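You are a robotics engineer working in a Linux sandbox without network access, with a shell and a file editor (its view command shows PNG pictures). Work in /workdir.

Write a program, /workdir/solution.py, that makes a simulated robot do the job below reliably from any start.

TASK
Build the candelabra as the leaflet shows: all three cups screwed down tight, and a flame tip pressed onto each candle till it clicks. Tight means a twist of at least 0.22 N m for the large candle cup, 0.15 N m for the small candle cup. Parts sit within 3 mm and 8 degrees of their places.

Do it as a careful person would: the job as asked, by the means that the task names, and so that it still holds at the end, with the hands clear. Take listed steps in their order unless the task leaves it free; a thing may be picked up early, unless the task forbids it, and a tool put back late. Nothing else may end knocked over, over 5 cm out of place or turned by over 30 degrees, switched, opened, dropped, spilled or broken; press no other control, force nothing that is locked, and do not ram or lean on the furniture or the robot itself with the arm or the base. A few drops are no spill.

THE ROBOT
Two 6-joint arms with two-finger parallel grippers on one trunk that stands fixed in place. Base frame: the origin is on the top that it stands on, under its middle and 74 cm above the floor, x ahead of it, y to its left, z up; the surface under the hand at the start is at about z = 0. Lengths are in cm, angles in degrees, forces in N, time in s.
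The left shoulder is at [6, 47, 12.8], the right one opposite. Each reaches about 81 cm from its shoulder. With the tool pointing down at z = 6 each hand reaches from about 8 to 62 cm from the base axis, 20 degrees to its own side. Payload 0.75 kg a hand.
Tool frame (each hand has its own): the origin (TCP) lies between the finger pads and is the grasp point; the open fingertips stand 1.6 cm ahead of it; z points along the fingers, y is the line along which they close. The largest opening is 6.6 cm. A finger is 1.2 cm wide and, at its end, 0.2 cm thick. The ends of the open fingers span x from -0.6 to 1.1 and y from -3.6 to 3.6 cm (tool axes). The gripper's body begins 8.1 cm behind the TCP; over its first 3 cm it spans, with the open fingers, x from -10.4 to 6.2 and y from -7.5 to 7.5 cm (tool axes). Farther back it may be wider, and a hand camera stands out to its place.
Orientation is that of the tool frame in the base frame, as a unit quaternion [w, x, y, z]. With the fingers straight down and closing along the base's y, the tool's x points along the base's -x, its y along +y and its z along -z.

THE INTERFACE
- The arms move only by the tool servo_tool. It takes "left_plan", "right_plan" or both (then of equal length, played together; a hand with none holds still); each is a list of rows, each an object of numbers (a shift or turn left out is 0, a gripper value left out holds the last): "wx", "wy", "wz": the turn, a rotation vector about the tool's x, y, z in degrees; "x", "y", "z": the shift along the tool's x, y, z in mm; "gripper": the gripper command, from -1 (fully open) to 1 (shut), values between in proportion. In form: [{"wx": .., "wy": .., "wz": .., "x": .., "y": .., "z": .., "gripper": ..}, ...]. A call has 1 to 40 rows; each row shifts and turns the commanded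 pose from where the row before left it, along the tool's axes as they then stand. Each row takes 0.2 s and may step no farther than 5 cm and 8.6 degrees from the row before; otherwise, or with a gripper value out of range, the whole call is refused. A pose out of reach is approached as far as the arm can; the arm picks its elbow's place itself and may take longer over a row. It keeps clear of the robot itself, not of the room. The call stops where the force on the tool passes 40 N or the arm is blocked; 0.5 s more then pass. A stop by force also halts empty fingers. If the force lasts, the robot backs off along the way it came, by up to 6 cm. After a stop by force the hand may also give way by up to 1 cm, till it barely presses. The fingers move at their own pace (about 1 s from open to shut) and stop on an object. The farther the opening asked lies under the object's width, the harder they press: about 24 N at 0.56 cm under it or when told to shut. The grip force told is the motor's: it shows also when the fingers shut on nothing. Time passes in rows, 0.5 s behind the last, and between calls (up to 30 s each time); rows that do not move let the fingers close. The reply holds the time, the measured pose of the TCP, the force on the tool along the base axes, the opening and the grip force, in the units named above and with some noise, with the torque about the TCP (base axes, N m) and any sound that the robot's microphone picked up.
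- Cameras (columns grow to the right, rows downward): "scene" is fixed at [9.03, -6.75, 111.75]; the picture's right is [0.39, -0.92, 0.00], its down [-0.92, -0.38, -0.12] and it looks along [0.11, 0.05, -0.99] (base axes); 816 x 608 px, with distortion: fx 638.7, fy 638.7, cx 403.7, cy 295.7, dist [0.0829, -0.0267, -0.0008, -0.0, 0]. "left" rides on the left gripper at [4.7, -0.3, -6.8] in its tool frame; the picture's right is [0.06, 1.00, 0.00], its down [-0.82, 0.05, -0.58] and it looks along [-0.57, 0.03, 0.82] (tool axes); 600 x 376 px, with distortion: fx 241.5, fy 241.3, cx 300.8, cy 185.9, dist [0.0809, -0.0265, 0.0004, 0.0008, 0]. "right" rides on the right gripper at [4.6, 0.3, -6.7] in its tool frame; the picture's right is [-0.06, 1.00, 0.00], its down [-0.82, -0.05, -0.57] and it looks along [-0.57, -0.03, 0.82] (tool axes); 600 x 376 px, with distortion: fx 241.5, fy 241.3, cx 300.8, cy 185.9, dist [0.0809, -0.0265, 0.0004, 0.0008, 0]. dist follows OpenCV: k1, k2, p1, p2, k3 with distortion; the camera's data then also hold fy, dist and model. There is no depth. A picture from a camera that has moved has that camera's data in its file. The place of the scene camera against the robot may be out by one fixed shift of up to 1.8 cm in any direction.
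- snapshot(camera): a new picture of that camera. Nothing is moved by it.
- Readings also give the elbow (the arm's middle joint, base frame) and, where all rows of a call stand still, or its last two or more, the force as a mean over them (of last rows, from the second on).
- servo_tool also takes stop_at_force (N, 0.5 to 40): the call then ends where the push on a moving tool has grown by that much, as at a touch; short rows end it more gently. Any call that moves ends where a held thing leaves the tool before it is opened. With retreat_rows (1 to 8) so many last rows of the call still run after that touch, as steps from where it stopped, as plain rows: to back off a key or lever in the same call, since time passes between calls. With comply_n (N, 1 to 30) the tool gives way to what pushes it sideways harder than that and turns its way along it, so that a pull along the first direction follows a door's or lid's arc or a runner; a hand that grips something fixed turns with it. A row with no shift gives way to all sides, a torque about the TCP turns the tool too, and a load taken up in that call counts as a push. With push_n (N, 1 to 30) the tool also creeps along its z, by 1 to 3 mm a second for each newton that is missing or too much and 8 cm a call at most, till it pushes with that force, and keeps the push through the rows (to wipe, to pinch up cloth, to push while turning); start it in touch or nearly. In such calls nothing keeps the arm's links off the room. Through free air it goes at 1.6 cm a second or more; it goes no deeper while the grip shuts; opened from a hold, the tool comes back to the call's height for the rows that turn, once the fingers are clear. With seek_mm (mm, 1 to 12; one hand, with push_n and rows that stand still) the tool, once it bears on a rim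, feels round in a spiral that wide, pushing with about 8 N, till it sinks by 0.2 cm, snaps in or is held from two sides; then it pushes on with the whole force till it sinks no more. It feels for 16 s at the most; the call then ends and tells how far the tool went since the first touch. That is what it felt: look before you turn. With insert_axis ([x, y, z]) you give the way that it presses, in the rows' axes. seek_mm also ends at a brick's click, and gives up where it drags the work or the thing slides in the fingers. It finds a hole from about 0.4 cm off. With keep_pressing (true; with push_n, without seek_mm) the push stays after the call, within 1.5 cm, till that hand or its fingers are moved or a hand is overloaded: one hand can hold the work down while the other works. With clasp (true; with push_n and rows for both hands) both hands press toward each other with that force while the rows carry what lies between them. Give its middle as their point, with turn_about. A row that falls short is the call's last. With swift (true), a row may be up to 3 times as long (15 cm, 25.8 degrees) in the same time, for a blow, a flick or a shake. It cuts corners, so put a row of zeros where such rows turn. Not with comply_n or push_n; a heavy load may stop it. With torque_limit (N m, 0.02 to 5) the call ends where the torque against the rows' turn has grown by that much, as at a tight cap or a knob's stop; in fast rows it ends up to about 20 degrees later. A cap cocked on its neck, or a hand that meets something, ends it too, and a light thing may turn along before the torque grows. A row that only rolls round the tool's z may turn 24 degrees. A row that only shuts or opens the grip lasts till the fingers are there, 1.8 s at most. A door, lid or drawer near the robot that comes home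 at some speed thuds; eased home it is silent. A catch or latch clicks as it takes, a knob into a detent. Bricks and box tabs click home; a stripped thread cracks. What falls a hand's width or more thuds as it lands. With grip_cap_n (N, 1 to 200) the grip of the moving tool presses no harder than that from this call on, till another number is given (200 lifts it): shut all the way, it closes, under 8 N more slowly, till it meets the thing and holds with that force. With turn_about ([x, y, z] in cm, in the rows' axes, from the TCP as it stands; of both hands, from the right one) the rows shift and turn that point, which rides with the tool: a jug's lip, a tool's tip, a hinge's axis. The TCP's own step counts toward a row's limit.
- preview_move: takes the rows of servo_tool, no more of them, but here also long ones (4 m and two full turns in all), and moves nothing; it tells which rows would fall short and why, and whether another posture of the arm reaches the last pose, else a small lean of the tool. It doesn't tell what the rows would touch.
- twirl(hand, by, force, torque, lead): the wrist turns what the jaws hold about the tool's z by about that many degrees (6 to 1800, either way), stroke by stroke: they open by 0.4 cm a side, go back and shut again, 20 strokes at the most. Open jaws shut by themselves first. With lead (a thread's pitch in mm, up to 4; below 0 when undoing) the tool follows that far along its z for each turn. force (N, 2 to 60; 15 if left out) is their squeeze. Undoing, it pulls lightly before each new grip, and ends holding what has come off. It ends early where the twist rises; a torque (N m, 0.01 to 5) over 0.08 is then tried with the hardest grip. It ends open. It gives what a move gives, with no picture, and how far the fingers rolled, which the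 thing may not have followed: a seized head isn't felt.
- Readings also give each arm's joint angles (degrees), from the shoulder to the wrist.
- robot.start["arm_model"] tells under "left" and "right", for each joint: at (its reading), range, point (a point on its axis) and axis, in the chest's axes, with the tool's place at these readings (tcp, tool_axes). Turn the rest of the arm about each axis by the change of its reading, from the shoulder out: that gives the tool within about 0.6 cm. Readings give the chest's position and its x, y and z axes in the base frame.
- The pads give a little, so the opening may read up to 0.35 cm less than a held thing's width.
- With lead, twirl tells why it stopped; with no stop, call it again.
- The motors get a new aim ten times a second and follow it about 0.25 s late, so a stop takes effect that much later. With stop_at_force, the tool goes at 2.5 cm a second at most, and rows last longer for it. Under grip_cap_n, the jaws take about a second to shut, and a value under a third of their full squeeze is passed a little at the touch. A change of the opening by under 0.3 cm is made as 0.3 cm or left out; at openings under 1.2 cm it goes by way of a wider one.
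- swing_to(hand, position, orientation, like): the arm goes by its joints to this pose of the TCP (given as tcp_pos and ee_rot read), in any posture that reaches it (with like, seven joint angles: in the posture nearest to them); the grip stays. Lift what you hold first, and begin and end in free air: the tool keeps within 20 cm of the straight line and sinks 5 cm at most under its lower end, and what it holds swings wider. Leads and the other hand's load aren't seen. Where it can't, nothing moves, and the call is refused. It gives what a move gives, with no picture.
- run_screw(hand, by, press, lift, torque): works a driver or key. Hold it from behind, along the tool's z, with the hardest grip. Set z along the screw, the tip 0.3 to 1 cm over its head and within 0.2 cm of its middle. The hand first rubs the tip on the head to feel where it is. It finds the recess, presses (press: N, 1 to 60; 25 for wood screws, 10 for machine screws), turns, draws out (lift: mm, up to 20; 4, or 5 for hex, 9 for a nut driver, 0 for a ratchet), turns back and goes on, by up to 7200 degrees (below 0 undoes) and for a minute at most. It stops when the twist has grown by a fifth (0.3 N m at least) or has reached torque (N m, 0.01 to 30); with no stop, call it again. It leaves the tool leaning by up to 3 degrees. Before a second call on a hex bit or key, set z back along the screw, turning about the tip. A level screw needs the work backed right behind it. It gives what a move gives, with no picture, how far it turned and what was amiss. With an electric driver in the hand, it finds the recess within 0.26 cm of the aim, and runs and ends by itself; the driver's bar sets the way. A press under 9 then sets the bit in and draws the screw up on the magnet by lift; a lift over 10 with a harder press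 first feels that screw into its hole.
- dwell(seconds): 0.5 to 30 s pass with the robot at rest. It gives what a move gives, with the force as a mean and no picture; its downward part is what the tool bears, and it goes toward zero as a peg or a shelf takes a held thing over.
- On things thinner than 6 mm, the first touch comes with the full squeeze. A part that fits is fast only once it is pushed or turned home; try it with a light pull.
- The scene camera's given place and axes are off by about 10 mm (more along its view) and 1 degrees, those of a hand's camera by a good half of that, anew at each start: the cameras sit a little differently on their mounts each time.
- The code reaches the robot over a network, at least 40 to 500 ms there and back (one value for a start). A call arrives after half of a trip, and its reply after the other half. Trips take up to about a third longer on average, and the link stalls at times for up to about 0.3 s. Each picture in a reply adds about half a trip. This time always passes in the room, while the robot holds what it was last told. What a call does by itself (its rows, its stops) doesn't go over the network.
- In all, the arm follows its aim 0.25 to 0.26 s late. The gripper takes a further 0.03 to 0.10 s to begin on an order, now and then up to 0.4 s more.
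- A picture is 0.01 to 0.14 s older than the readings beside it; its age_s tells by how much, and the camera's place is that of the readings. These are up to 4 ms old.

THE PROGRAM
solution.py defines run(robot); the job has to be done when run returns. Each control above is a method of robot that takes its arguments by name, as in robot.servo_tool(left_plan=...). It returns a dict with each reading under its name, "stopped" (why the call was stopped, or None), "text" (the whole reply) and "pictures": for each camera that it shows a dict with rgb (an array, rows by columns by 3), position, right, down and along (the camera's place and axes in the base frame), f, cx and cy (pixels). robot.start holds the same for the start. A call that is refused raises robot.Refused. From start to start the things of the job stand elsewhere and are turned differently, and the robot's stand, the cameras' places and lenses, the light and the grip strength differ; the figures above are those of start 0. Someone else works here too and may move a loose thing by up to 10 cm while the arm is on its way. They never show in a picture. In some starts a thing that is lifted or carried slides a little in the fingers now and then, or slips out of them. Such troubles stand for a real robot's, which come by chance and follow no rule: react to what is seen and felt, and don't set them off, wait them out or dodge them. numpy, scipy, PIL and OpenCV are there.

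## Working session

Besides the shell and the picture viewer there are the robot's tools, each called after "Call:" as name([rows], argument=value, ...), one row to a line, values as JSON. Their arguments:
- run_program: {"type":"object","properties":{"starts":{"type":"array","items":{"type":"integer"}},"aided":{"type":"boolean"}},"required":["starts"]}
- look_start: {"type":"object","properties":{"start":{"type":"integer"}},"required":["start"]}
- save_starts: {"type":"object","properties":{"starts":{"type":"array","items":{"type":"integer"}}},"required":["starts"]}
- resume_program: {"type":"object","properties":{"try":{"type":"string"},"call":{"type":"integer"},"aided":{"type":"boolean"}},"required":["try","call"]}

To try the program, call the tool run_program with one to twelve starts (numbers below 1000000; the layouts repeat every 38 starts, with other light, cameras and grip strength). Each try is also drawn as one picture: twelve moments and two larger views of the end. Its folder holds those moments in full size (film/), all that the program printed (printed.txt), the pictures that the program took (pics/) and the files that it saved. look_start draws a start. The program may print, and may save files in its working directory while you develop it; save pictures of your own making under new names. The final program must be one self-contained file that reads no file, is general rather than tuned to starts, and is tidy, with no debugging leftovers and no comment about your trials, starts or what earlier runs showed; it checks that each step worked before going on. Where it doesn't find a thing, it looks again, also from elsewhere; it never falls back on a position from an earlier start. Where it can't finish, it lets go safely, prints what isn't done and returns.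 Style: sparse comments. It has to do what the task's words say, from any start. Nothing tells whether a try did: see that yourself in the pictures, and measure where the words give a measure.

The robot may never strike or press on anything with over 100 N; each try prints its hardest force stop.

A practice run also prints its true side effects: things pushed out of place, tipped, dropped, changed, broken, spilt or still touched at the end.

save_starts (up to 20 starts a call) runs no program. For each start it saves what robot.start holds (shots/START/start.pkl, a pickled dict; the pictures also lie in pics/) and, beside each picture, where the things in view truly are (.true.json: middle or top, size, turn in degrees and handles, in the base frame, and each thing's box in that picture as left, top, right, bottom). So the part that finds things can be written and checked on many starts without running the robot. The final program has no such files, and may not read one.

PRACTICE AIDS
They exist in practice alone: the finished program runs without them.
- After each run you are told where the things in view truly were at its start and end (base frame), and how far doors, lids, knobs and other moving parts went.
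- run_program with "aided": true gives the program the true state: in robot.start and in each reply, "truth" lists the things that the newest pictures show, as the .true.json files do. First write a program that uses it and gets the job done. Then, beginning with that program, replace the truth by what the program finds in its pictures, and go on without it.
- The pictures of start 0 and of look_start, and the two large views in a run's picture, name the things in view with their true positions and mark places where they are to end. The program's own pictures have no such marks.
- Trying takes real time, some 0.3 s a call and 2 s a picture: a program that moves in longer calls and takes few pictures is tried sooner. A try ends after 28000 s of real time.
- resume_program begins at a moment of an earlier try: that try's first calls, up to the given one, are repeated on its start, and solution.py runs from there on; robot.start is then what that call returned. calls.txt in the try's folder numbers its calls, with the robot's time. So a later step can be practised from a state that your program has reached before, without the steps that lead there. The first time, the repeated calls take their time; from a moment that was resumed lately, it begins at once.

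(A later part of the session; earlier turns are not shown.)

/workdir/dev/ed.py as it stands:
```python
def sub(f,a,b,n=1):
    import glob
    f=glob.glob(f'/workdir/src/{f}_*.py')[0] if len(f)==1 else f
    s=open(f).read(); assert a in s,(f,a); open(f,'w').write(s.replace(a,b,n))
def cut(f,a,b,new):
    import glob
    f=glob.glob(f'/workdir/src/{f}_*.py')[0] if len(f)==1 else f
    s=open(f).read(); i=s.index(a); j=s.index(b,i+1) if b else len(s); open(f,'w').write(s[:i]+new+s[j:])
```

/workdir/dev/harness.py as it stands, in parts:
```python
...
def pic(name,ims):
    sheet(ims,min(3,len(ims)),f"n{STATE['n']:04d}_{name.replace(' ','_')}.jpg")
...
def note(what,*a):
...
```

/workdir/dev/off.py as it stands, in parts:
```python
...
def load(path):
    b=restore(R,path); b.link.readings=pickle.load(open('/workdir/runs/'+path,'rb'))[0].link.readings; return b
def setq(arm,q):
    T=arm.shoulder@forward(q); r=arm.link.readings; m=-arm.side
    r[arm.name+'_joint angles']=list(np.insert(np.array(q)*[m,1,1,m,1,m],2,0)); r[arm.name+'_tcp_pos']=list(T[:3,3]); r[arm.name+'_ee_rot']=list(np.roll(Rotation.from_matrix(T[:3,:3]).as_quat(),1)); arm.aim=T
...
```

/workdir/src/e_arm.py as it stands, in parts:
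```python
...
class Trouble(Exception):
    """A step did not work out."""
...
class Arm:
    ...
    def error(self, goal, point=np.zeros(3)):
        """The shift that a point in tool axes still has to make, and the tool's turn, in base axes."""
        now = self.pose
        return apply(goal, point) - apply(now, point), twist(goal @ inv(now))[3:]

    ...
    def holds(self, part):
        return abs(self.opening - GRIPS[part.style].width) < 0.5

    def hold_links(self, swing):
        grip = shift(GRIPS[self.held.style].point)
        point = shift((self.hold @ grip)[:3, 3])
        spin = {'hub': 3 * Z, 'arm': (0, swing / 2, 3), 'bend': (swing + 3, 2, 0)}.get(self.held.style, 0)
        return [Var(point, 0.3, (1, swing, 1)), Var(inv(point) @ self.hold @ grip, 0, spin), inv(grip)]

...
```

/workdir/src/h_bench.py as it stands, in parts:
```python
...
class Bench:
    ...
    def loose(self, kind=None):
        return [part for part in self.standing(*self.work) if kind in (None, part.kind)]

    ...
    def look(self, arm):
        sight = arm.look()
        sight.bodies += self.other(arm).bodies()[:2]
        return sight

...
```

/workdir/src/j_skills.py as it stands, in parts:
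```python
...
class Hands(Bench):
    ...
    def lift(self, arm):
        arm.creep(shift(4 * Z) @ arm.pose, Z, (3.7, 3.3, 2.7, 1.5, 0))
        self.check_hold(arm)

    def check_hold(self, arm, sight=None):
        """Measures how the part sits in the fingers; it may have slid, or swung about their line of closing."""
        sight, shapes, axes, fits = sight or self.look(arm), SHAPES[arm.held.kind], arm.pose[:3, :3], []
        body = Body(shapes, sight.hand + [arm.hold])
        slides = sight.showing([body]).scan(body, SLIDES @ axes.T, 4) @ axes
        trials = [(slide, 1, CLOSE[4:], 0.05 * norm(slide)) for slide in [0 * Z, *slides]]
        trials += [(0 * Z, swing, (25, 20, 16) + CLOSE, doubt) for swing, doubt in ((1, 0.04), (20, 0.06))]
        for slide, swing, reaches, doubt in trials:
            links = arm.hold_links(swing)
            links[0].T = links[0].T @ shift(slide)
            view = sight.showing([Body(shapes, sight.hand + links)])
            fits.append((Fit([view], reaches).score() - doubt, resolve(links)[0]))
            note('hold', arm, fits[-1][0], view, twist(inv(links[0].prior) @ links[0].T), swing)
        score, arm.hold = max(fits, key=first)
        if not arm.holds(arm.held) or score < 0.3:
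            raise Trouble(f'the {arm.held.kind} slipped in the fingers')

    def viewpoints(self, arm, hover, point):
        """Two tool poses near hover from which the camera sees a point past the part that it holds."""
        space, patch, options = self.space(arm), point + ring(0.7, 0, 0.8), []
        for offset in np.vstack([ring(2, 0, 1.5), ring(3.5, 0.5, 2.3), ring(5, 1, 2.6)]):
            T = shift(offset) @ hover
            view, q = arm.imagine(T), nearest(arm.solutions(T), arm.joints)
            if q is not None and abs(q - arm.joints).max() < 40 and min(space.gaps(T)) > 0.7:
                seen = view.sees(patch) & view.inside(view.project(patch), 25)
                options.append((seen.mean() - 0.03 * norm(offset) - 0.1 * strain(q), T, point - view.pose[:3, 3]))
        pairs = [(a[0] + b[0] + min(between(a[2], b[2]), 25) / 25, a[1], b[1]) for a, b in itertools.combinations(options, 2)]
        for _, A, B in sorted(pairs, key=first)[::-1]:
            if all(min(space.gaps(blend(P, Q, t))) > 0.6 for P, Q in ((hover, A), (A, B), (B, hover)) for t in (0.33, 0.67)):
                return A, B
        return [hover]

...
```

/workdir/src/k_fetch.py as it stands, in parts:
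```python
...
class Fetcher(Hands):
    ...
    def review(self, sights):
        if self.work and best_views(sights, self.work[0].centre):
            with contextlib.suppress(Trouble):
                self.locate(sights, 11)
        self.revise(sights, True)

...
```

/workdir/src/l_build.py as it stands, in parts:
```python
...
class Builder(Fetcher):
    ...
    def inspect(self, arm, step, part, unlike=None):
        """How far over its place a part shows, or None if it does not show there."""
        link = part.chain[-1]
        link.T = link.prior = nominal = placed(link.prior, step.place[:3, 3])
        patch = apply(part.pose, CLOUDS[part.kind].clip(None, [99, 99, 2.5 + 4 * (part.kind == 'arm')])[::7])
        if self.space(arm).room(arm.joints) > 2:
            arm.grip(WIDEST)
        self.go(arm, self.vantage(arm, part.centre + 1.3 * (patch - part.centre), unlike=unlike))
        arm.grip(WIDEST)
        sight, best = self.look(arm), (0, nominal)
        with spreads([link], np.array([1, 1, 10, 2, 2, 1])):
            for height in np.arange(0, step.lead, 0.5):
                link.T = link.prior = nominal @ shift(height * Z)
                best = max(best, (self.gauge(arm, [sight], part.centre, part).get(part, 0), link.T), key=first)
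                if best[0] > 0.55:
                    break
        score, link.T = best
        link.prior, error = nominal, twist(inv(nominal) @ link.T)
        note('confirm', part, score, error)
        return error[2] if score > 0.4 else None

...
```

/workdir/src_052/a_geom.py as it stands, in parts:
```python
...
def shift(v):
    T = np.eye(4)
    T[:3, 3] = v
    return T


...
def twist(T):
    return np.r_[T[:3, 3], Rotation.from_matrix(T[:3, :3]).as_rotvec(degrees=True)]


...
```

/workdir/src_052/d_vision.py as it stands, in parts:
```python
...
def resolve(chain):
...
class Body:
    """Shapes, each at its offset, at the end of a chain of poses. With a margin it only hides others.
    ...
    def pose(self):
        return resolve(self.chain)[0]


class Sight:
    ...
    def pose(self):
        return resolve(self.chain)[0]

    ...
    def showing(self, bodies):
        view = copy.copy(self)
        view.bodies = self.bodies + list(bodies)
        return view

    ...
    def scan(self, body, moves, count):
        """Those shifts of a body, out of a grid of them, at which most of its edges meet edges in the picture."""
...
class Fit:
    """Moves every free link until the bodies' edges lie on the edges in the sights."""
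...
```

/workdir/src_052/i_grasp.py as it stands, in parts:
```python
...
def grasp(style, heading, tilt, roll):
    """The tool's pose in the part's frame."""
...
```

```bash
cd /workdir && grep -n "def scan" -A22 src/d_vision.py; python3 - <<'EOF'
import sys; sys.path.insert(0,'dev')
from ed import *
cut('j',"    def check_hold(self","    def viewpoints(self",'''    def check_hold(self, arm, sight=None):
        """Measures how the part sits in the fingers; it may have slid, or swung about their line of closing."""
        sight, shapes, axes, before = sight or self.look(arm), SHAPES[arm.held.kind], arm.pose[:3, :3], arm.hold

        def slides(scale):
            body = Body(shapes, sight.hand + [before])
            return sight.showing([body]).scan(body, scale * SLIDES @ axes.T, 4) @ axes

        def fitted(slide, swing, reaches, doubt):
            links = arm.hold_links(swing)
            links[0].T = links[0].T @ shift(slide)
            view = sight.showing([Body(shapes, sight.hand + links)])
            score = Fit([view], reaches).score() - doubt
            note('hold', arm, score, view, twist(inv(links[0].prior) @ links[0].T), swing)
            return score, resolve(links)[0], norm(slide)

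        fits = [fitted(slide, 1, CLOSE[4:], 0.05 * norm(slide)) for slide in [0 * Z, *slides(1)]]
        fits += [fitted(0 * Z, swing, (25, 20, 16) + CLOSE, doubt) for swing, doubt in ((1, 0.04), (20, 0.06))]
        if max(map(first, fits)) < 0.4:
            fits += [fitted(slide, 10, CLOSE[2:], 0.15) for slide in slides(3.5)]
        score, hold, slid = max(fits, key=first)
        arm.hold = hold if score > 0.3 else before
        if not arm.holds(arm.held) or score < 0.3 or slid > 1.3:
            raise Trouble(f'the {arm.held.kind} slipped in the fingers')

''')
sub('k',"""        self.check_hold(arm)
        if arm.laden:""","""        with contextlib.suppress(Trouble):
            self.check_hold(arm)
        if arm.laden:""")
sub('l',"        return error[2] if score > 0.4 else None","        return error[2] if score > (0.25 if part.kind == 'flame' and self.link.clicks else 0.4) else None")
EOF
cat > dev/t11.py <<'EOF'
import sys,json; sys.path.insert(0,'/workdir/dev')
from off import *
import core
from PIL import Image
b=load('055_start152/ck_3.pkl'); arm=b.arms[1]; part=b.loose('upper column')[0]
import glob
fs=sorted(glob.glob('/workdir/runs/055_start152/pics/4[0-4]*_right.png')); print([f[-13:-10] for f in fs])
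core.note=lambda w,*a: print('  ',round(a[1],2),a[3].round(1),end='') if w=='hold' else None
for f in [fs[int(k)] for k in sys.argv[1:]]:
    J=json.load(open(f[:-3]+'json')); pic=dict(J); pic['rgb']=np.array(Image.open(f).convert('RGB'))
    b.link.call=lambda *a,**k:{'pictures':{'right':pic}}
    b.link.readings['right_gripper_width']=2.04; setq(arm,[42,-10,135,-20,75,144])
    for roll in (0,180):
        arm.held=part; arm.hold=inv(grasp('upper column',0,25,roll)); h=arm.hold
        try: b.check_hold(arm); print('\n ok')
        except Trouble as t: print('\n',t,twist(inv(h)@arm.hold).round(1))
EOF
python3 dev/t11.py
```

```text
134:    def scan(self, body, moves, count):
135-        """Those shifts of a body, out of a grid of them, at which most of its edges meet edges in the picture."""
136-        P, _, normal, _ = self.trace(body.pose, self.outline(body, spacing=4))
137-        pixels = self.project(P + moves.reshape(-1, 1, 3))
138-        contrast = norm(sample(self.smooth, pixels + normal) - sample(self.smooth, pixels - normal), axis=2)
139-        support = np.minimum(contrast, 20).mean(1).reshape(moves.shape[:-1])
140-        peaks = support == ndimage.maximum_filter(support, 5)
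141-        return moves[peaks][np.argsort(-support[peaks])[:count]]
142-
143-    def measure(self, pixels, normal, reach, tones):
144-        """Offset to the nearest clear edge along each normal, and how far to trust it.
145-
146-        A wide search takes only edges with the right tone on their inner side.
147-        """
148-        t = np.arange(-reach - 1, reach + 1.01, 0.5)
149-        colour = sample(self.smooth, pixels[:, None] + normal[:, None] * t[:, None], cv2.INTER_CUBIC)
150-        step, t = norm((colour[:, 2:] - colour[:, :-2]) * [0.7, 0.8, 1.3], axis=2), t[1:-1]
151-        if reach > FINE:
152-            level = np.einsum('ntc,nc->nt', np.log(colour.clip(0) + 8), tones)
153-            step = np.where(tones.any(1, keepdims=True), (level[:, :-2] - level[:, 2:]).clip(0), step / 2)
154-        peak = np.zeros_like(step)
155-        peak[:, 1:-1] = (step[:, 1:-1] >= step[:, 2:]) & (step[:, 1:-1] > step[:, :-2])
156-        i = np.arange(len(step))
['443', '447']
```

```bash
cd /workdir && sed -i 's/4\[0-4\]\*_right/4[4-8]?_right/' dev/t11.py && python3 dev/t11.py 2 3 4 5
```

```text
['443', '447', '461', '464', '466', '468', '470', '485', '488']
   0.18 [ 0.1 -0.  -0.2  0.6 -1.7 -0.3]   0.2 [ 0.3 -0.   0.9  0.2  0.3 -0.1]   0.22 [-0.6 -0.1 -1.  -0.2 -0.9  0.1]   0.21 [-0.6 -0.  -0.7  0.6  0.1 -0.3]   0.21 [ 0.3  0.  -0.8 -0.5 -0.3  0.2]   0.19 [ 0.3 -0.   0.8  0.2 -0.3 -0.1]   0.23 [ 0.6 -0.1  0.6 -0.5 -6.1  0.2]   0.73 [ 1.  -0.   1.6  1.  -0.8 -0.5]   0.73 [ 1.  -0.   1.6  1.  -0.8 -0.5]   0.09 [ 0.3 -0.   0.9  0.3  0.4 -0.1]   0.17 [-0.6  0.  -1.8 -0.4  6.   0.2]
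 the upper column slipped in the fingers [-0.1 -0.1 -1.9 -1.1 -0.8 -0. ]
   0.14 [-0.   0.   0.   0.  -0.5  0. ]   0.19 [-0.6 -0.   0.6  0.5 -1.1  0.3]   0.22 [-0.3  0.  -0.4  0.2  0.5  0.1]   0.29 [-0.3  0.  -0.4  0.   0.3  0. ]   0.21 [-0.5  0.  -0.  -0.  -0.4 -0. ]   0.16 [-0.3 -0.   0.1  0.3 -0.8  0.1]   0.15 [-0.5 -0.   0.1  0.1 -5.1  0.1]   -0.0 [-0.6  0.  -0.4 -0.3  3.3 -0.1]   0.06 [-0.7  0.1 -1.4 -1.2 -2.9 -0.6]   0.08 [-0.9 -0.1 -1.6  0.1  2.3  0. ]   0.02 [-0.6  0.  -0.4 -0.4  3.5 -0.2]
 the upper column slipped in the fingers [0. 0. 0. 0. 0. 0.]
   0.24 [ 0.1 -0.  -0.2  0.4 -1.7 -0.2]   0.21 [ 0.4 -0.   0.7  0.6  0.  -0.3]   0.19 [ 0.4 -0.   0.1  0.2  1.1 -0.1]   0.19 [ 0.2 -0.   0.6  0.6 -0.5 -0.3]   0.23 [ 0.8 -0.   0.8  0.7  1.9 -0.3]   0.2 [-0.  -0.1  0.1 -0.1 -0.3  0. ]   0.22 [  0.6  -0.   -0.    0.6 -13.8  -0.3]   0.7 [ 1.  -0.   1.6  1.  -1.  -0.5]   0.09 [-1.1 -0.1 -2.2  0.   1.3 -0. ]   0.07 [-1.7 -0.1 -1.9  0.4 -9.  -0.2]   0.06 [-1.5  0.2 -1.1  0.  -9.5 -0. ]
 the upper column slipped in the fingers [-0.2 -0.1 -1.9 -1.1 -1.   0. ]
   0.14 [-0.1 -0.   0.1  0.2  0.7  0.1]   0.1 [-0.8  0.  -0.3  0.2 -0.4  0.1]   0.15 [-0.7  0.  -0.5 -0.4 -0.3 -0.2]   0.27 [-0.1  0.  -0.7 -0.6  0.1 -0.3]   0.21 [-0.4  0.  -0.1 -0.2 -0.5 -0.1]   0.19 [-0.2 -0.1 -0.   1.7  1.   0.7]   0.17 [ 0.1  0.   0.  -0.2 14.4 -0.1]   0.08 [-0.6  0.  -0.4 -0.2  3.7 -0.1]   0.12 [ 0.1  0.  -1.8  0.   5.1  0. ]   0.07 [-0.9  0.1 -1.5  0.3  0.3  0.1]   0.06 [-0.1  0.   0.   0.2  4.4  0.1]
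 the upper column slipped in the fingers [0. 0. 0. 0. 0. 0.]
   0.19 [ 0.2 -0.1 -0.1  1.6 -0.6 -0.7]   0.15 [-0.7  0.  -1.  -0.5 -0.9  0.2]   0.16 [-0.6 -0.  -0.6  0.9  0.1 -0.4]   0.15 [ 0.3 -0.  -0.1  1.   0.7 -0.5]   0.11 [ 0.3 -0.   0.9  0.4 -0.1 -0.2]   0.2 [ 0.7 -0.2 -0.3  1.6 -0.6 -0.7]   0.28 [ 0.3 -0.3 -0.2  0.5 18.4 -0.2]   0.03 [ 1.1 -0.2  0.6  0.3 -6.5 -0.1]   0.06 [ 1.4 -0.2  0.5  0.9 -9.4 -0.4]   0.04 [ 0.8 -0.2  0.4  0.3 -6.5 -0.1]   0.13 [-0.  -0.1 -1.6  1.3  9.5 -0.6]
 the upper column slipped in the fingers [0. 0. 0. 0. 0. 0.]
   0.12 [-0.   0.1 -0.   0.1  0.9  0. ]   0.2 [-0.6  0.1 -0.9 -0.9 -0.2 -0.4]   0.34 [-0.5  0.1 -0.1 -0.6 -0.8 -0.3]   0.21 [-0.8 -0.  -0.2  0.7  0.1  0.3]   0.27 [-0.4  0.1 -0.3 -0.6 -0.2 -0.3]   0.32 [-0.5  0.1 -0.1 -0.6 -0.8 -0.3]   0.15 [-0.2  0.  -0.1 -0.1  7.  -0.1]   0.03 [-0.6 -0.  -0.1  0.3 -2.9  0.2]   0.08 [-0.7 -0.  -0.3  0.6 -0.   0.3]   0.15 [-0.5  0.  -1.2  1.7 14.3  0.8]   0.06 [-0.3  0.  -0.1  0.5  2.   0.2]
 ok
   0.2 [ 0.3 -0.  -0.3 -0.  -0.5  0. ]   0.2 [ 0.2  0.  -0.6 -0.2 -0.4  0.1]   0.23 [ 0.3 -0.  -0.6  1.1 -0.2 -0.5]   0.14 [ 0.3 -0.  -0.3  0.6 -0.3 -0.3]   0.21 [-0.7  0.  -0.9  1.7  0.5 -0.8]   0.2 [ 0.3 -0.1 -0.3  1.3  0.3 -0.6]   0.21 [ 0.1 -0.1 -0.1 -1.2 28.1  0.6]   0.11 [-0.3  0.  -1.4  0.1  7.1 -0. ]   0.08 [-1.1  0.  -0.8  0.1 -6.6 -0. ]   0.05 [-0.1  0.1 -1.2  0.7 -0.8 -0.3]   0.11 [-0.6 -0.  -1.2  0.3  3.1 -0.1]
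 the upper column slipped in the fingers [0. 0. 0. 0. 0. 0.]
   0.09 [ 0.   0.  -0.1  0.1 -0.   0. ]   0.2 [-0.7 -0.1 -0.8  1.  -0.   0.5]   0.18 [-0.7 -0.  -0.5  0.8  0.4  0.4]   0.3 [-0.4  0.  -0.5  0.   0.8  0. ]   0.28 [-0.3  0.  -0.6  0.1  1.   0. ]   0.27 [-0.4  0.  -0.5  0.1  0.5  0. ]   0.17 [-0.3  0.1 -0.4 -0.7  6.5 -0.3]   0.06 [-0.7 -0.  -0.5  0.3 -0.8  0.1]   0.11 [-0.7 -0.1 -1.4  0.6  4.2  0.3]   0.09 [-0.3 -0.1 -1.1 -0.4 24.1 -0.2]   0.11 [-0.7 -0.  -0.9  1.2 -0.9  0.5]
 ok
```

```bash
cd /workdir && ls && wc -l src/*.py && cat dev/exp_a.py && cat dev/whole.py
```

```text
dev
pics
runs
shots
solution.py
solution_052.py
src
src_046
src_049
src_052
src_1130
src_1430
start0
v
    96 src/a_geom.py
   127 src/b_shapes.py
    66 src/c_parts.py
   231 src/d_vision.py
   320 src/e_arm.py
   119 src/f_plan.py
   344 src/g_find.py
   223 src/h_bench.py
   130 src/i_grasp.py
   191 src/j_skills.py
   182 src/k_fetch.py
   396 src/l_build.py
  2425 total
import sys,os; sys.path.insert(0,'/workdir/dev')
import harness,core
from harness import *
def run(robot):
    deadline(1500); n=int(os.getcwd().split('start')[-1].split('/')[0])
    try:
        b=Builder(robot); b.survey(); note('checkpoint',b,'survey'); b.attempt(b.prepare); checkpoint(b,'0')
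        if n in (109,121):
            keep=b.site.copy(); b.fit(1); b.fit(2)
            v=b.work[0].chain[0]; v.T=v.prior=v.T@turn(Z*(24 if n==109 else -24))
            b.attempt(b.fit,3); checkpoint(b,'3')
        else:
            for part in b.loose('arm'):
                ch=b.choosers; b.choosers=lambda p:[c for c in ch(p) if c.style=='bend']
                try: b.put_aside(part)
                except Trouble as t: dbg('TROUBLE',t); b.choosers=ch; b.let_go()
                b.choosers=ch
    except (Exception,Timeout): dbg(traceback.format_exc()); print('crashed')
import sys; sys.path.insert(0,'/workdir/dev')
import harness
def run(robot):
    harness.STATE.update(creep=('arm','flame','candle'),dump=('found','gauge_small pan','gauge_flame')); harness.deadline(5400)
    try: harness.run(robot)
    except (Exception,harness.Timeout): harness.dbg(harness.traceback.format_exc()); print('crashed')
```

```bash
cd /workdir && cat src/l_build.py
```

```text
# ---------------------------------------------------------------- building

# Per step: the kind, the index in the work of the part that carries it, its place there,
# how far over that place it meets its seat, and how far it may be left to slide by itself.
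Step = collections.namedtuple('Step', 'kind host place lead fall', defaults=[0])
ROD, PITCH = 19.7, 0.125
STEPS = [Step(kind, 0, shift(z * Z), ROD - z, fall) for kind, z, fall in
         (('vase', 3, 5), ('bead', 7.8, 4), ('hub', 9.8, 3), ('upper column', 12.55, 0), ('large pan', 18.15, 0),
          ('large cup', 18.53, 0))]
STEPS += [Step('arm', 3, turn(Z * a) @ shift((SOCKET, 0, 0.3)), 2.45) for a in (0, 180)]
STEPS += [Step(kind, host, shift((STUD, 0, z)), 6.63 - z) for kind, z in (('small pan', 5.21), ('small cup', 5.59))
          for host in (7, 8)]
STEPS += [Step('candle', host, shift(1.62 * Z), 1.78, 0.3) for host in (11, 12, 6)]
STEPS += [Step('flame', host, shift(6.15 * Z), 0.57) for host in (13, 14, 15)]
BRACED = ('large cup', 'small pan', 'small cup', 'flame')
TORQUES = {'large cup': 0.22, 'small cup': 0.15}
PLAY = {'arm': (0.04, 1, 1.5), 'candle': ((0.1, 0.1, 0.03), 1, 0)}
HEADING = 10  # Of the line through the sockets: the hands then reach both, clear of the trunk.


class Builder(Fetcher):
    def choose_site(self, foot):
        """Where the candelabra is to stand, its arms along x, so that both hands reach it and few parts are in the way."""
        options = []
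        for x, y in [foot.pose[:2, 3], *corners(range(18, 29), [*range(-14, -5), *range(6, 15)])]:
            site = shift((x, y, 0)) @ turn(Z * HEADING)
            if cKDTree(self.fixed[:, :2]).query(footprint(site)[:, :2])[0].min() > 1:
                cost = (abs(x - 23) / 3) ** 3 + 2 * max(0, 22.5 - x) + (abs(abs(y) - 10) / 3.5) ** 3 + 0.5 * (y > 0)
                cost += len(self.in_the_way(site, foot))
                options.append((cost + min(self.haul(arm, foot.pose[:3, 3], site[:3, 3]) for arm in self.arms), site))
        return min(options, key=first)[1]

    def haul(self, arm, start, end):
        """The cost of having this arm carry the foot."""
        way, spans = norm((end - start)[:2]), (arm.span(start), arm.span(end))
        inward = spans[0] > arm.radius and spans[1] < spans[0] + 0.5
        return way and 0.5 + way / 30 + 9 * inward + max(0, max(spans) - 57) / 3

    def in_the_way(self, site, foot):
        tree = cKDTree(footprint(site)[:, :2])
        return [part for part in self.loose() if part is not foot and part.cloud()[:, 2].min() < 1
                and tree.query(part.cloud()[:, :2])[0].min() < 1.8]

    def prepare(self):
        """Clears the site and stands the foot on it."""
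        foot = self.stock('foot')[0]
        self.site = self.choose_site(foot)
        note('site', self.site[:3, 3], foot.pose[:3, 3], [p.kind for p in self.in_the_way(self.site, foot)])
        for part in sorted(self.in_the_way(self.site, foot), key=lambda p: -p.centre[2]):
            self.put_aside(part)
        if norm(foot.pose[:2, 3] - self.site[:2, 3]) > 1:
            self.set_down(self.fetch([foot], Seat(resting('foot', self.site[:3, 3]))))
        self.site = placed(self.site, foot.pose[:3, 3] * [1, 1, 0])
        foot.chain = [Var(level(self.site), (0.4, 0.4, 0.15), (0.5, 0.5, 2)), shift(-WAIST * Z)]
        self.work = [foot]

    def stock(self, kind):
        if not self.loose(kind):
            self.search(kind)
        if not self.loose(kind):
            raise Trouble(f'no {kind} is to be found')
        return self.loose(kind)

    def seat(self, step):
        place = self.work[step.host].pose @ step.place
        if step.kind == 'arm':
            return Seat([place], step.lead + 1, styles=['arm'])
        if step.kind == 'hub':
            return Seat([place @ turn(Z * a) for a in (-3, 0, 3, 177, 180, 183)], step.lead + 2.5, step.fall, TILTS[:4])
        return Seat([place @ spin for spin in SPINS], step.lead + 2.5, step.fall, (0,) if step.kind in TORQUES else TILTS)

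    def bring(self, step):
        """Fetches a part and starts it on its seat."""
        host = self.work[step.host]
        plan = self.fetch(self.stock(step.kind), self.seat(step))
        if step.kind == 'hub' and plan.pose[0, 0] > 0:
            plan.pose, plan.arm.hold = plan.pose @ turn(180 * Z), plan.arm.hold @ turn(180 * Z)
        arm, place = plan.arm, inv(host.pose) @ plan.pose
        self.focus = plan.pose[:3, 3]
        (self.plug if step.kind == 'arm' else self.thread)(plan, host, place @ shift(step.lead * Z))
        arm.way_out = []
        self.work.append(arm.held)
        arm.held.mount(host, place, *PLAY.get(step.kind, (0.03, 0.4, 0)))
        return arm, plan.fall

    def brace(self, arm, load):
        """Holds the foot down with shut fingertips, away from the point where the other hand works."""
        foot, options = self.work[0].pose[:3, 3], []
        busy = np.vstack([pillar(*load[:2], 4, load[2], load[2] + 7), pillar(*load[:2], 10, load[2] + 7, load[2] + 18)])
        still = Space(arm, self.obstacles(self.work[0]), 0)
        moving = Space(arm, np.vstack([busy, self.other(arm).cloud()]), 0)
        for spot in foot + ring(3.9, 1.72, 1.4):
            for aside, tilt, roll in itertools.product((-35, 0, 35), (25, 35, 45), range(0, 360, 45)):
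                T = placed(pointing(bearing(foot - spot) + aside, tilt, roll), spot) @ shift(-1.6 * Z)
                cost = 0.04 * (spot - foot)[:2] @ (load - foot)[:2] + (tilt / 45) ** 2
                options += [(cost + strain(q) + 3 * (q[4] < 0), T, q) for q in arm.solutions(T)]
        best = np.inf, None, None
        for cost, T, q in sorted(options, key=first):
            if cost + 1.5 > best[0]:
                break
            above = shift(2.5 * Z) @ T
            room = min(still.gaps(T)[1], *still.gaps(above), still.forearm_gap(q), min(moving.gaps(above)) - 1,
                       moving.forearm_gap(q) - 2)
            if room > 1 and cost + 4.5 / min(room, 3) < best[0]:
                best = cost + 4.5 / min(room, 3), T, q
        _, T, q = best
        if T is None:
            raise Trouble(f'the {arm.name} hand finds no place to hold the foot down')
        arm.grip(0)
        self.go(arm, arm.posture(shift(2.5 * Z) @ T, q))
        arm.way_out = [shift(2.5 * Z) @ T]
        arm.creep(T, -Z, (1.7, 1, 0.5, 0.2, 0), 1.6 * Z)
        arm.press(-Z, 10, np.zeros((15, 3)), keep_pressing=True)
        note('braced', arm, best[0], T, q)

    def sight_seat(self, arm, host, mouth):
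        """Measures the held part against its seat from two sides. Returns the level direction of view."""
        self.check_hold(arm)
        point, sights = (host.pose @ mouth)[:3, 3], []
        for T in self.viewpoints(arm, shift(2.5 * Z) @ host.pose @ mouth @ inv(arm.hold), point):
            arm.slide(T)
            sights.append(self.look(arm))
        self.check_hold(arm, sights[-1])
        self.gauge(arm, sights, point)
        return unit(sum(point - sight.pose[:3, 3] for sight in sights) * [1, 1, 0])

    def thread(self, plan, host, mouth):
        """Starts a round part on its rod, in its cup or on its wick."""
        arm, flame = plan.arm, plan.arm.held.kind == 'flame'
        self.go(arm, arm.posture(shift(2.5 * Z) @ host.pose @ mouth @ inv(arm.hold), plan.put))
        if arm.held.kind in BRACED:
            self.brace(self.other(arm), (host.pose @ mouth)[:3, 3])
        self.link.clicks = 0
        for nudge in (0, 0.2, -0.2, 0):
            target = shift(nudge * self.sight_seat(arm, host, mouth)) @ host.pose @ mouth
            goal, way, point = target @ inv(arm.hold), -target[:3, 2], arm.hold[:3, 3]
            sway = arm.sway(goal, way, point)
            arm.slide(shift(-2.5 * way) @ placed(turn(2.5 * sway) @ target, target[:3, 3]) @ inv(arm.hold))
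            arm.way_out = [arm.pose]
            depth = -arm.creep(goal, way, np.r_[2.15, 1.8, 1.5, np.arange(1.2, -0.81, -0.25)], point, 0.3, 0.4, sway)
            note('entered', arm, depth)
            if depth < (0.5 if flame else 0.3) and not self.link.clicks:
                note('reply', arm.press(way, 5, np.zeros((2, 3)), seek_mm=4))
                if flame and not self.link.clicks:
                    self.check_hold(arm)
                depth = (arm.pose @ arm.hold - target)[:3, 3] @ way
                note('entered', arm, depth)
            if depth >= 0.3 or self.link.clicks:
                return
            self.back_out(arm)
        raise Trouble(f'the {arm.held.kind} does not go on')

    def snap(self, arm):
        """Presses a flame down its wick, harder and harder and with a wiggle, till it clicks."""
        for force, lean in ((8, 1), (12, 2), (16, 3), (22, 3), (26, 1)):
            if not self.link.clicks:
                note('reply', arm.press(-Z, force, np.diff(wiggle(lean), axis=0), turn_about=arm.hold[:3, 3].tolist()))
                note('entered', arm, force)

    def plug(self, plan, hub, mouth):
        """Starts a candle arm's peg in its socket: in from the side, under the pan, with the other hand watching."""
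        arm, watcher = plan.arm, self.other(plan.arm)

        def tool(out, up):
            return hub.pose @ mouth @ shift((out, 0, up)) @ inv(arm.hold)

        def watch(unlike):
            patch = np.vstack([corners((-0.4, 0.4), (-0.4, 0.4), (0.1, 1, 2.5)), ring(2.6, 0.1, 2) - SOCKET * X])
            swept = [apply(tool(0, up) @ inv(arm.pose), arm.cloud()) for up in (0.8, -2.4)]
            self.go(watcher, self.vantage(watcher, apply(hub.pose @ mouth, patch), swept, unlike))

        def measure(*earlier):
            sights = [self.look(arm), self.look(watcher), *earlier]
            self.check_hold(arm, sights[0])
            self.gauge(arm, sights, (hub.pose @ mouth)[:3, 3])
            return twist(inv(hub.pose @ mouth) @ arm.pose @ arm.hold)

        self.go(arm, arm.posture(tool(3.5, 1.1), plan.put))
        watcher.grip(WIDEST)
        watch(apply(hub.pose @ mouth, 9 * X))
        measure()
        arm.way_out = [tool(0.3, 0.9), tool(3.5, 1.1)]
        arm.slide(tool(1.5, 1.1), pace=0.7)
        for count in range(4):
            arm.slide(tool(0.1, 1.1), 0.15, 0.5)
            earlier = [self.look(watcher)] if count else []
            if earlier:
                watch(earlier[0].pose[:3, 3])
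            note('peg', measure(*earlier))
            point = arm.hold[:3, 3]
            arm.creep(tool(0, 0), -Z, (0.7, 0.6, 0.5, 0.4, 0.3, 0.15, 0, -0.2, -0.4, -0.6), point, 0.1, 0.3)
            for _ in range(3):
                peg = measure()
                note('peg', peg)
                note('entered', arm, -peg[2])
                if peg[2] < -0.3 and norm(peg[:2]) < 0.25 and norm(peg[3:5]) < 4:
                    return
                if norm(peg[:2]) > 0.4 or norm(peg[3:]) > 6:
                    break
                point = arm.hold[:3, 3]
                arm.feel(tool(0, 0), point)
                arm.creep(tool(0, 0), -Z, arm.error(tool(0, 0), point)[0] @ -Z - np.array([0.15, 0.3, 0.5]), point, 9, 0.1)
            arm.creep(shift(0.9 * Z) @ arm.pose, Z, (0.7, 0.5, 0.25, 0, 0), point)
        raise Trouble('the peg does not go into its socket')

    def back_out(self, arm):
        while arm.way_out:
            arm.slide(arm.way_out.pop(0), pace=0.7)

    def skew(self, part):
        """How far a hub is turned from the way in which both hands reach its sockets."""
        return (part.kind == 'hub') * wrap(2 * (bearing(part.pose[:, 0]) - HEADING)) / 2

    def take_again(self, step, part):
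        """Grips a part that is on its seat but not yet home; a hub is also turned the right way."""
        seat = Seat([part.pose @ turn(-Z * self.skew(part))], 0, 0, self.seat(step).tilts, styles=[part.kind])
        plan = cheapest(self.choosers(part), part.pose, seat)
        if plan is None:
            raise Trouble(f'neither hand can take the {part.kind} where it sits')
        self.take(plan, part)
        if step.kind == 'hub':
            self.lower(plan.arm, part.pose @ turn(-Z * self.skew(part)), [0.1] * 10, -1)
        if step.kind in BRACED:
            self.brace(self.other(plan.arm), part.pose[:3, 3])
        return plan.arm, step.fall and 1

    def height(self, arm, step):
        """How far the held part is over its place."""
        return (inv(self.work[step.host].pose @ step.place) @ arm.pose @ arm.hold)[2, 3]

    def slide_home(self, arm, step, fall):
        place = self.work[step.host].pose @ step.place
        place = placed(aligned(arm.pose @ arm.hold, place[:3, 2]), place[:3, 3]) if step.kind != 'arm' else place
        for lean in (1, 1.5, 2, 2, 2.5, 2.5):
            if self.height(arm, step) < fall + 0.2:
                return
            heights = np.r_[np.arange(self.height(arm, step) - 0.6, fall + 0.5, -0.6), fall + 0.25, fall + 0.05]
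            if self.lower(arm, place, heights, 99, 0.6 if step.host else 1.0, 0.3) > fall + 0.2:
                note('stuck', self.height(arm, step), arm.link.readings[arm.name + '_force'])
                arm.rock(apply(arm.hold, Z), lean)
            note('down', self.height(arm, step))

    def regrip(self, arm, axis):
        """Lets go of the cup, turns the wrist back, and grips again on the cup's axis."""
        arm.grip(gape(arm.held.kind, 1.4))
        arm.roll(-150 - arm.joints[5], 20)
        goal = placed(aligned(arm.pose, -Z), axis)
        for _ in range(5):
            gap, angle = arm.error(goal, Z)
            if norm(gap[:2]) < 0.08 and abs(gap[2]) < 0.2:
                break
            arm.push(0.7 * gap, 0.4 * angle)
        note('regrip', 10 * gap, angle)
        arm.grip(0)
        if not arm.holds(arm.held):
            raise Trouble(f'the fingers missed the {arm.held.kind}')

    def tighten(self, arm, needed):
        """Turns on by little steps. True once the wrist's torque is well over what is needed, or stays over it."""
        torques = [0]
        while len(torques) < 30 and arm.joints[5] < 168:
            arm.roll(2, 3)
            torques.append(arm.torque)
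            note('fine', arm, needed)
            if min(torques[-2:]) > needed + 0.14 or sum(torque > needed + 0.06 for torque in torques) >= 12:
                arm.roll(-2, 3)
                return True
        return False

    def screw(self, arm, step):
        """Turns the held cup down, stroke by stroke, until it takes its torque beyond the wrist's own friction."""
        idle, turned = [], 0
        for _ in range(10):
            start = arm.joints[5]
            if start < 120 and arm.roll(150 - start, 12 if turned < 950 else 6, 0.25, torque_limit=0.1):
                idle.append(arm.torque)
            elif start < 120 and self.tighten(arm, TORQUES[step.kind] + np.median(idle or [0.15])):
                arm.held.fast = True
                return
            turned += arm.joints[5] - start
            note('stroke', turned, idle)
            height = GRIPS[step.kind].point[2] + 0.8 + max(0, 0.45 - turned * PITCH / 360)
            self.regrip(arm, apply(self.work[step.host].pose @ step.place, height * Z))
        raise Trouble(f'the {step.kind} does not get tight')

    def inspect(self, arm, step, part, unlike=None):
        """How far over its place a part shows, or None if it does not show there."""
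        link = part.chain[-1]
        link.T = link.prior = nominal = placed(link.prior, step.place[:3, 3])
        patch = apply(part.pose, CLOUDS[part.kind].clip(None, [99, 99, 2.5 + 4 * (part.kind == 'arm')])[::7])
        if self.space(arm).room(arm.joints) > 2:
            arm.grip(WIDEST)
        self.go(arm, self.vantage(arm, part.centre + 1.3 * (patch - part.centre), unlike=unlike))
        arm.grip(WIDEST)
        sight, best = self.look(arm), (0, nominal)
        with spreads([link], np.array([1, 1, 10, 2, 2, 1])):
            for height in np.arange(0, step.lead, 0.5):
                link.T = link.prior = nominal @ shift(height * Z)
                best = max(best, (self.gauge(arm, [sight], part.centre, part).get(part, 0), link.T), key=first)
                if best[0] > 0.55:
                    break
        score, link.T = best
        link.prior, error = nominal, twist(inv(nominal) @ link.T)
        note('confirm', part, score, error)
        return error[2] if score > (0.25 if part.kind == 'flame' and self.link.clicks else 0.4) else None

    def is_home(self, arm, step, part):
        """Looks whether a part sits in its place, and looks again from another side if it seems not to."""
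        if step.kind in ('hub', *TORQUES):
            self.overlook(arm)
        heights = []
        for count in range(2):
            height = self.inspect(arm, step, part, arm.last_sight.pose[:3, 3] if count else None)
            if height is not None and step.kind == 'flame':
                return self.link.clicks > 0
            if height is not None and height < 0.22:
                return part.fast if step.kind in TORQUES else abs(self.skew(part)) < 9
            if height is not None:
                heights.append(part.chain[-1].T)
        if not heights:
            self.work.remove(part)
            self.parts.remove(part)
            raise Trouble(f'the {part.kind} is not on its seat')
        part.chain[-1].T = part.chain[-1].prior = heights[-1]
        return False

    def fit(self, number):
        """Does one step of the leaflet, or what is left of it."""
        step, arm = STEPS[number - 1], self.arms[int(self.site[1, 3] < 0)]
        if len(self.work) == number:
            arm, fall = self.bring(step)
        elif self.is_home(arm, step, self.work[number]):
            return
        else:
            arm, fall = self.take_again(step, self.work[number])
        if step.kind in TORQUES:
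            self.screw(arm, step)
        elif step.kind == 'flame':
            self.snap(arm)
        else:
            self.slide_home(arm, step, fall)
        self.release(arm)
        self.back_out(self.other(arm))
        self.rest(self.other(arm))
        if not self.is_home(arm, step, self.work[number]):
            raise Trouble(f'the {step.kind} is not yet home')

    def let_go(self):
        """Empties the hands without dropping anything, and draws them back."""
        for arm in sorted(self.arms, key=lambda arm: not arm.held):
            arm.forget_aim()
            if arm.held in self.work:
                self.release(arm)
            elif arm.held and arm.opening < max(0.3, GRIPS[arm.held.style].width - 0.9):
                self.parts.remove(arm.held)
                arm.held = None
            elif not arm.held and arm.way_out and arm.opening > 0.3:
                arm.grip(min(arm.opening + 1.5, WIDEST))
            self.back_out(arm)
        for arm in self.arms:
            if arm.held:
                self.rest(self.other(arm))
                self.put_aside(arm.held, arm)

    def attempt(self, action, *arguments):
        for count in range(10):
            try:
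                if count:
                    self.let_go()
                    self.search()
                return action(*arguments)
            except Trouble as trouble:
                print(f'Trouble: {trouble}.')
                note('trouble', self, trouble)
        raise Trouble('it went wrong too often')


def run(robot):
    builder, done = Builder(robot), 0
    try:
        builder.survey()
        note('checkpoint', builder, 'survey')
        builder.attempt(builder.prepare)
        for number in range(1, len(STEPS) + 1):
            note('checkpoint', builder, 'step')
            builder.attempt(builder.fit, number)
            done = number
    except Trouble as trouble:
        print(f'Giving up: {trouble}. Not fitted: {", ".join(step.kind for step in STEPS[done:])}.')
        with contextlib.suppress(Trouble):
            builder.let_go()
    for arm in builder.arms:
        with contextlib.suppress(Trouble):
            builder.rest(arm)
    if done == len(STEPS):
        print('The candelabra is built.')
```

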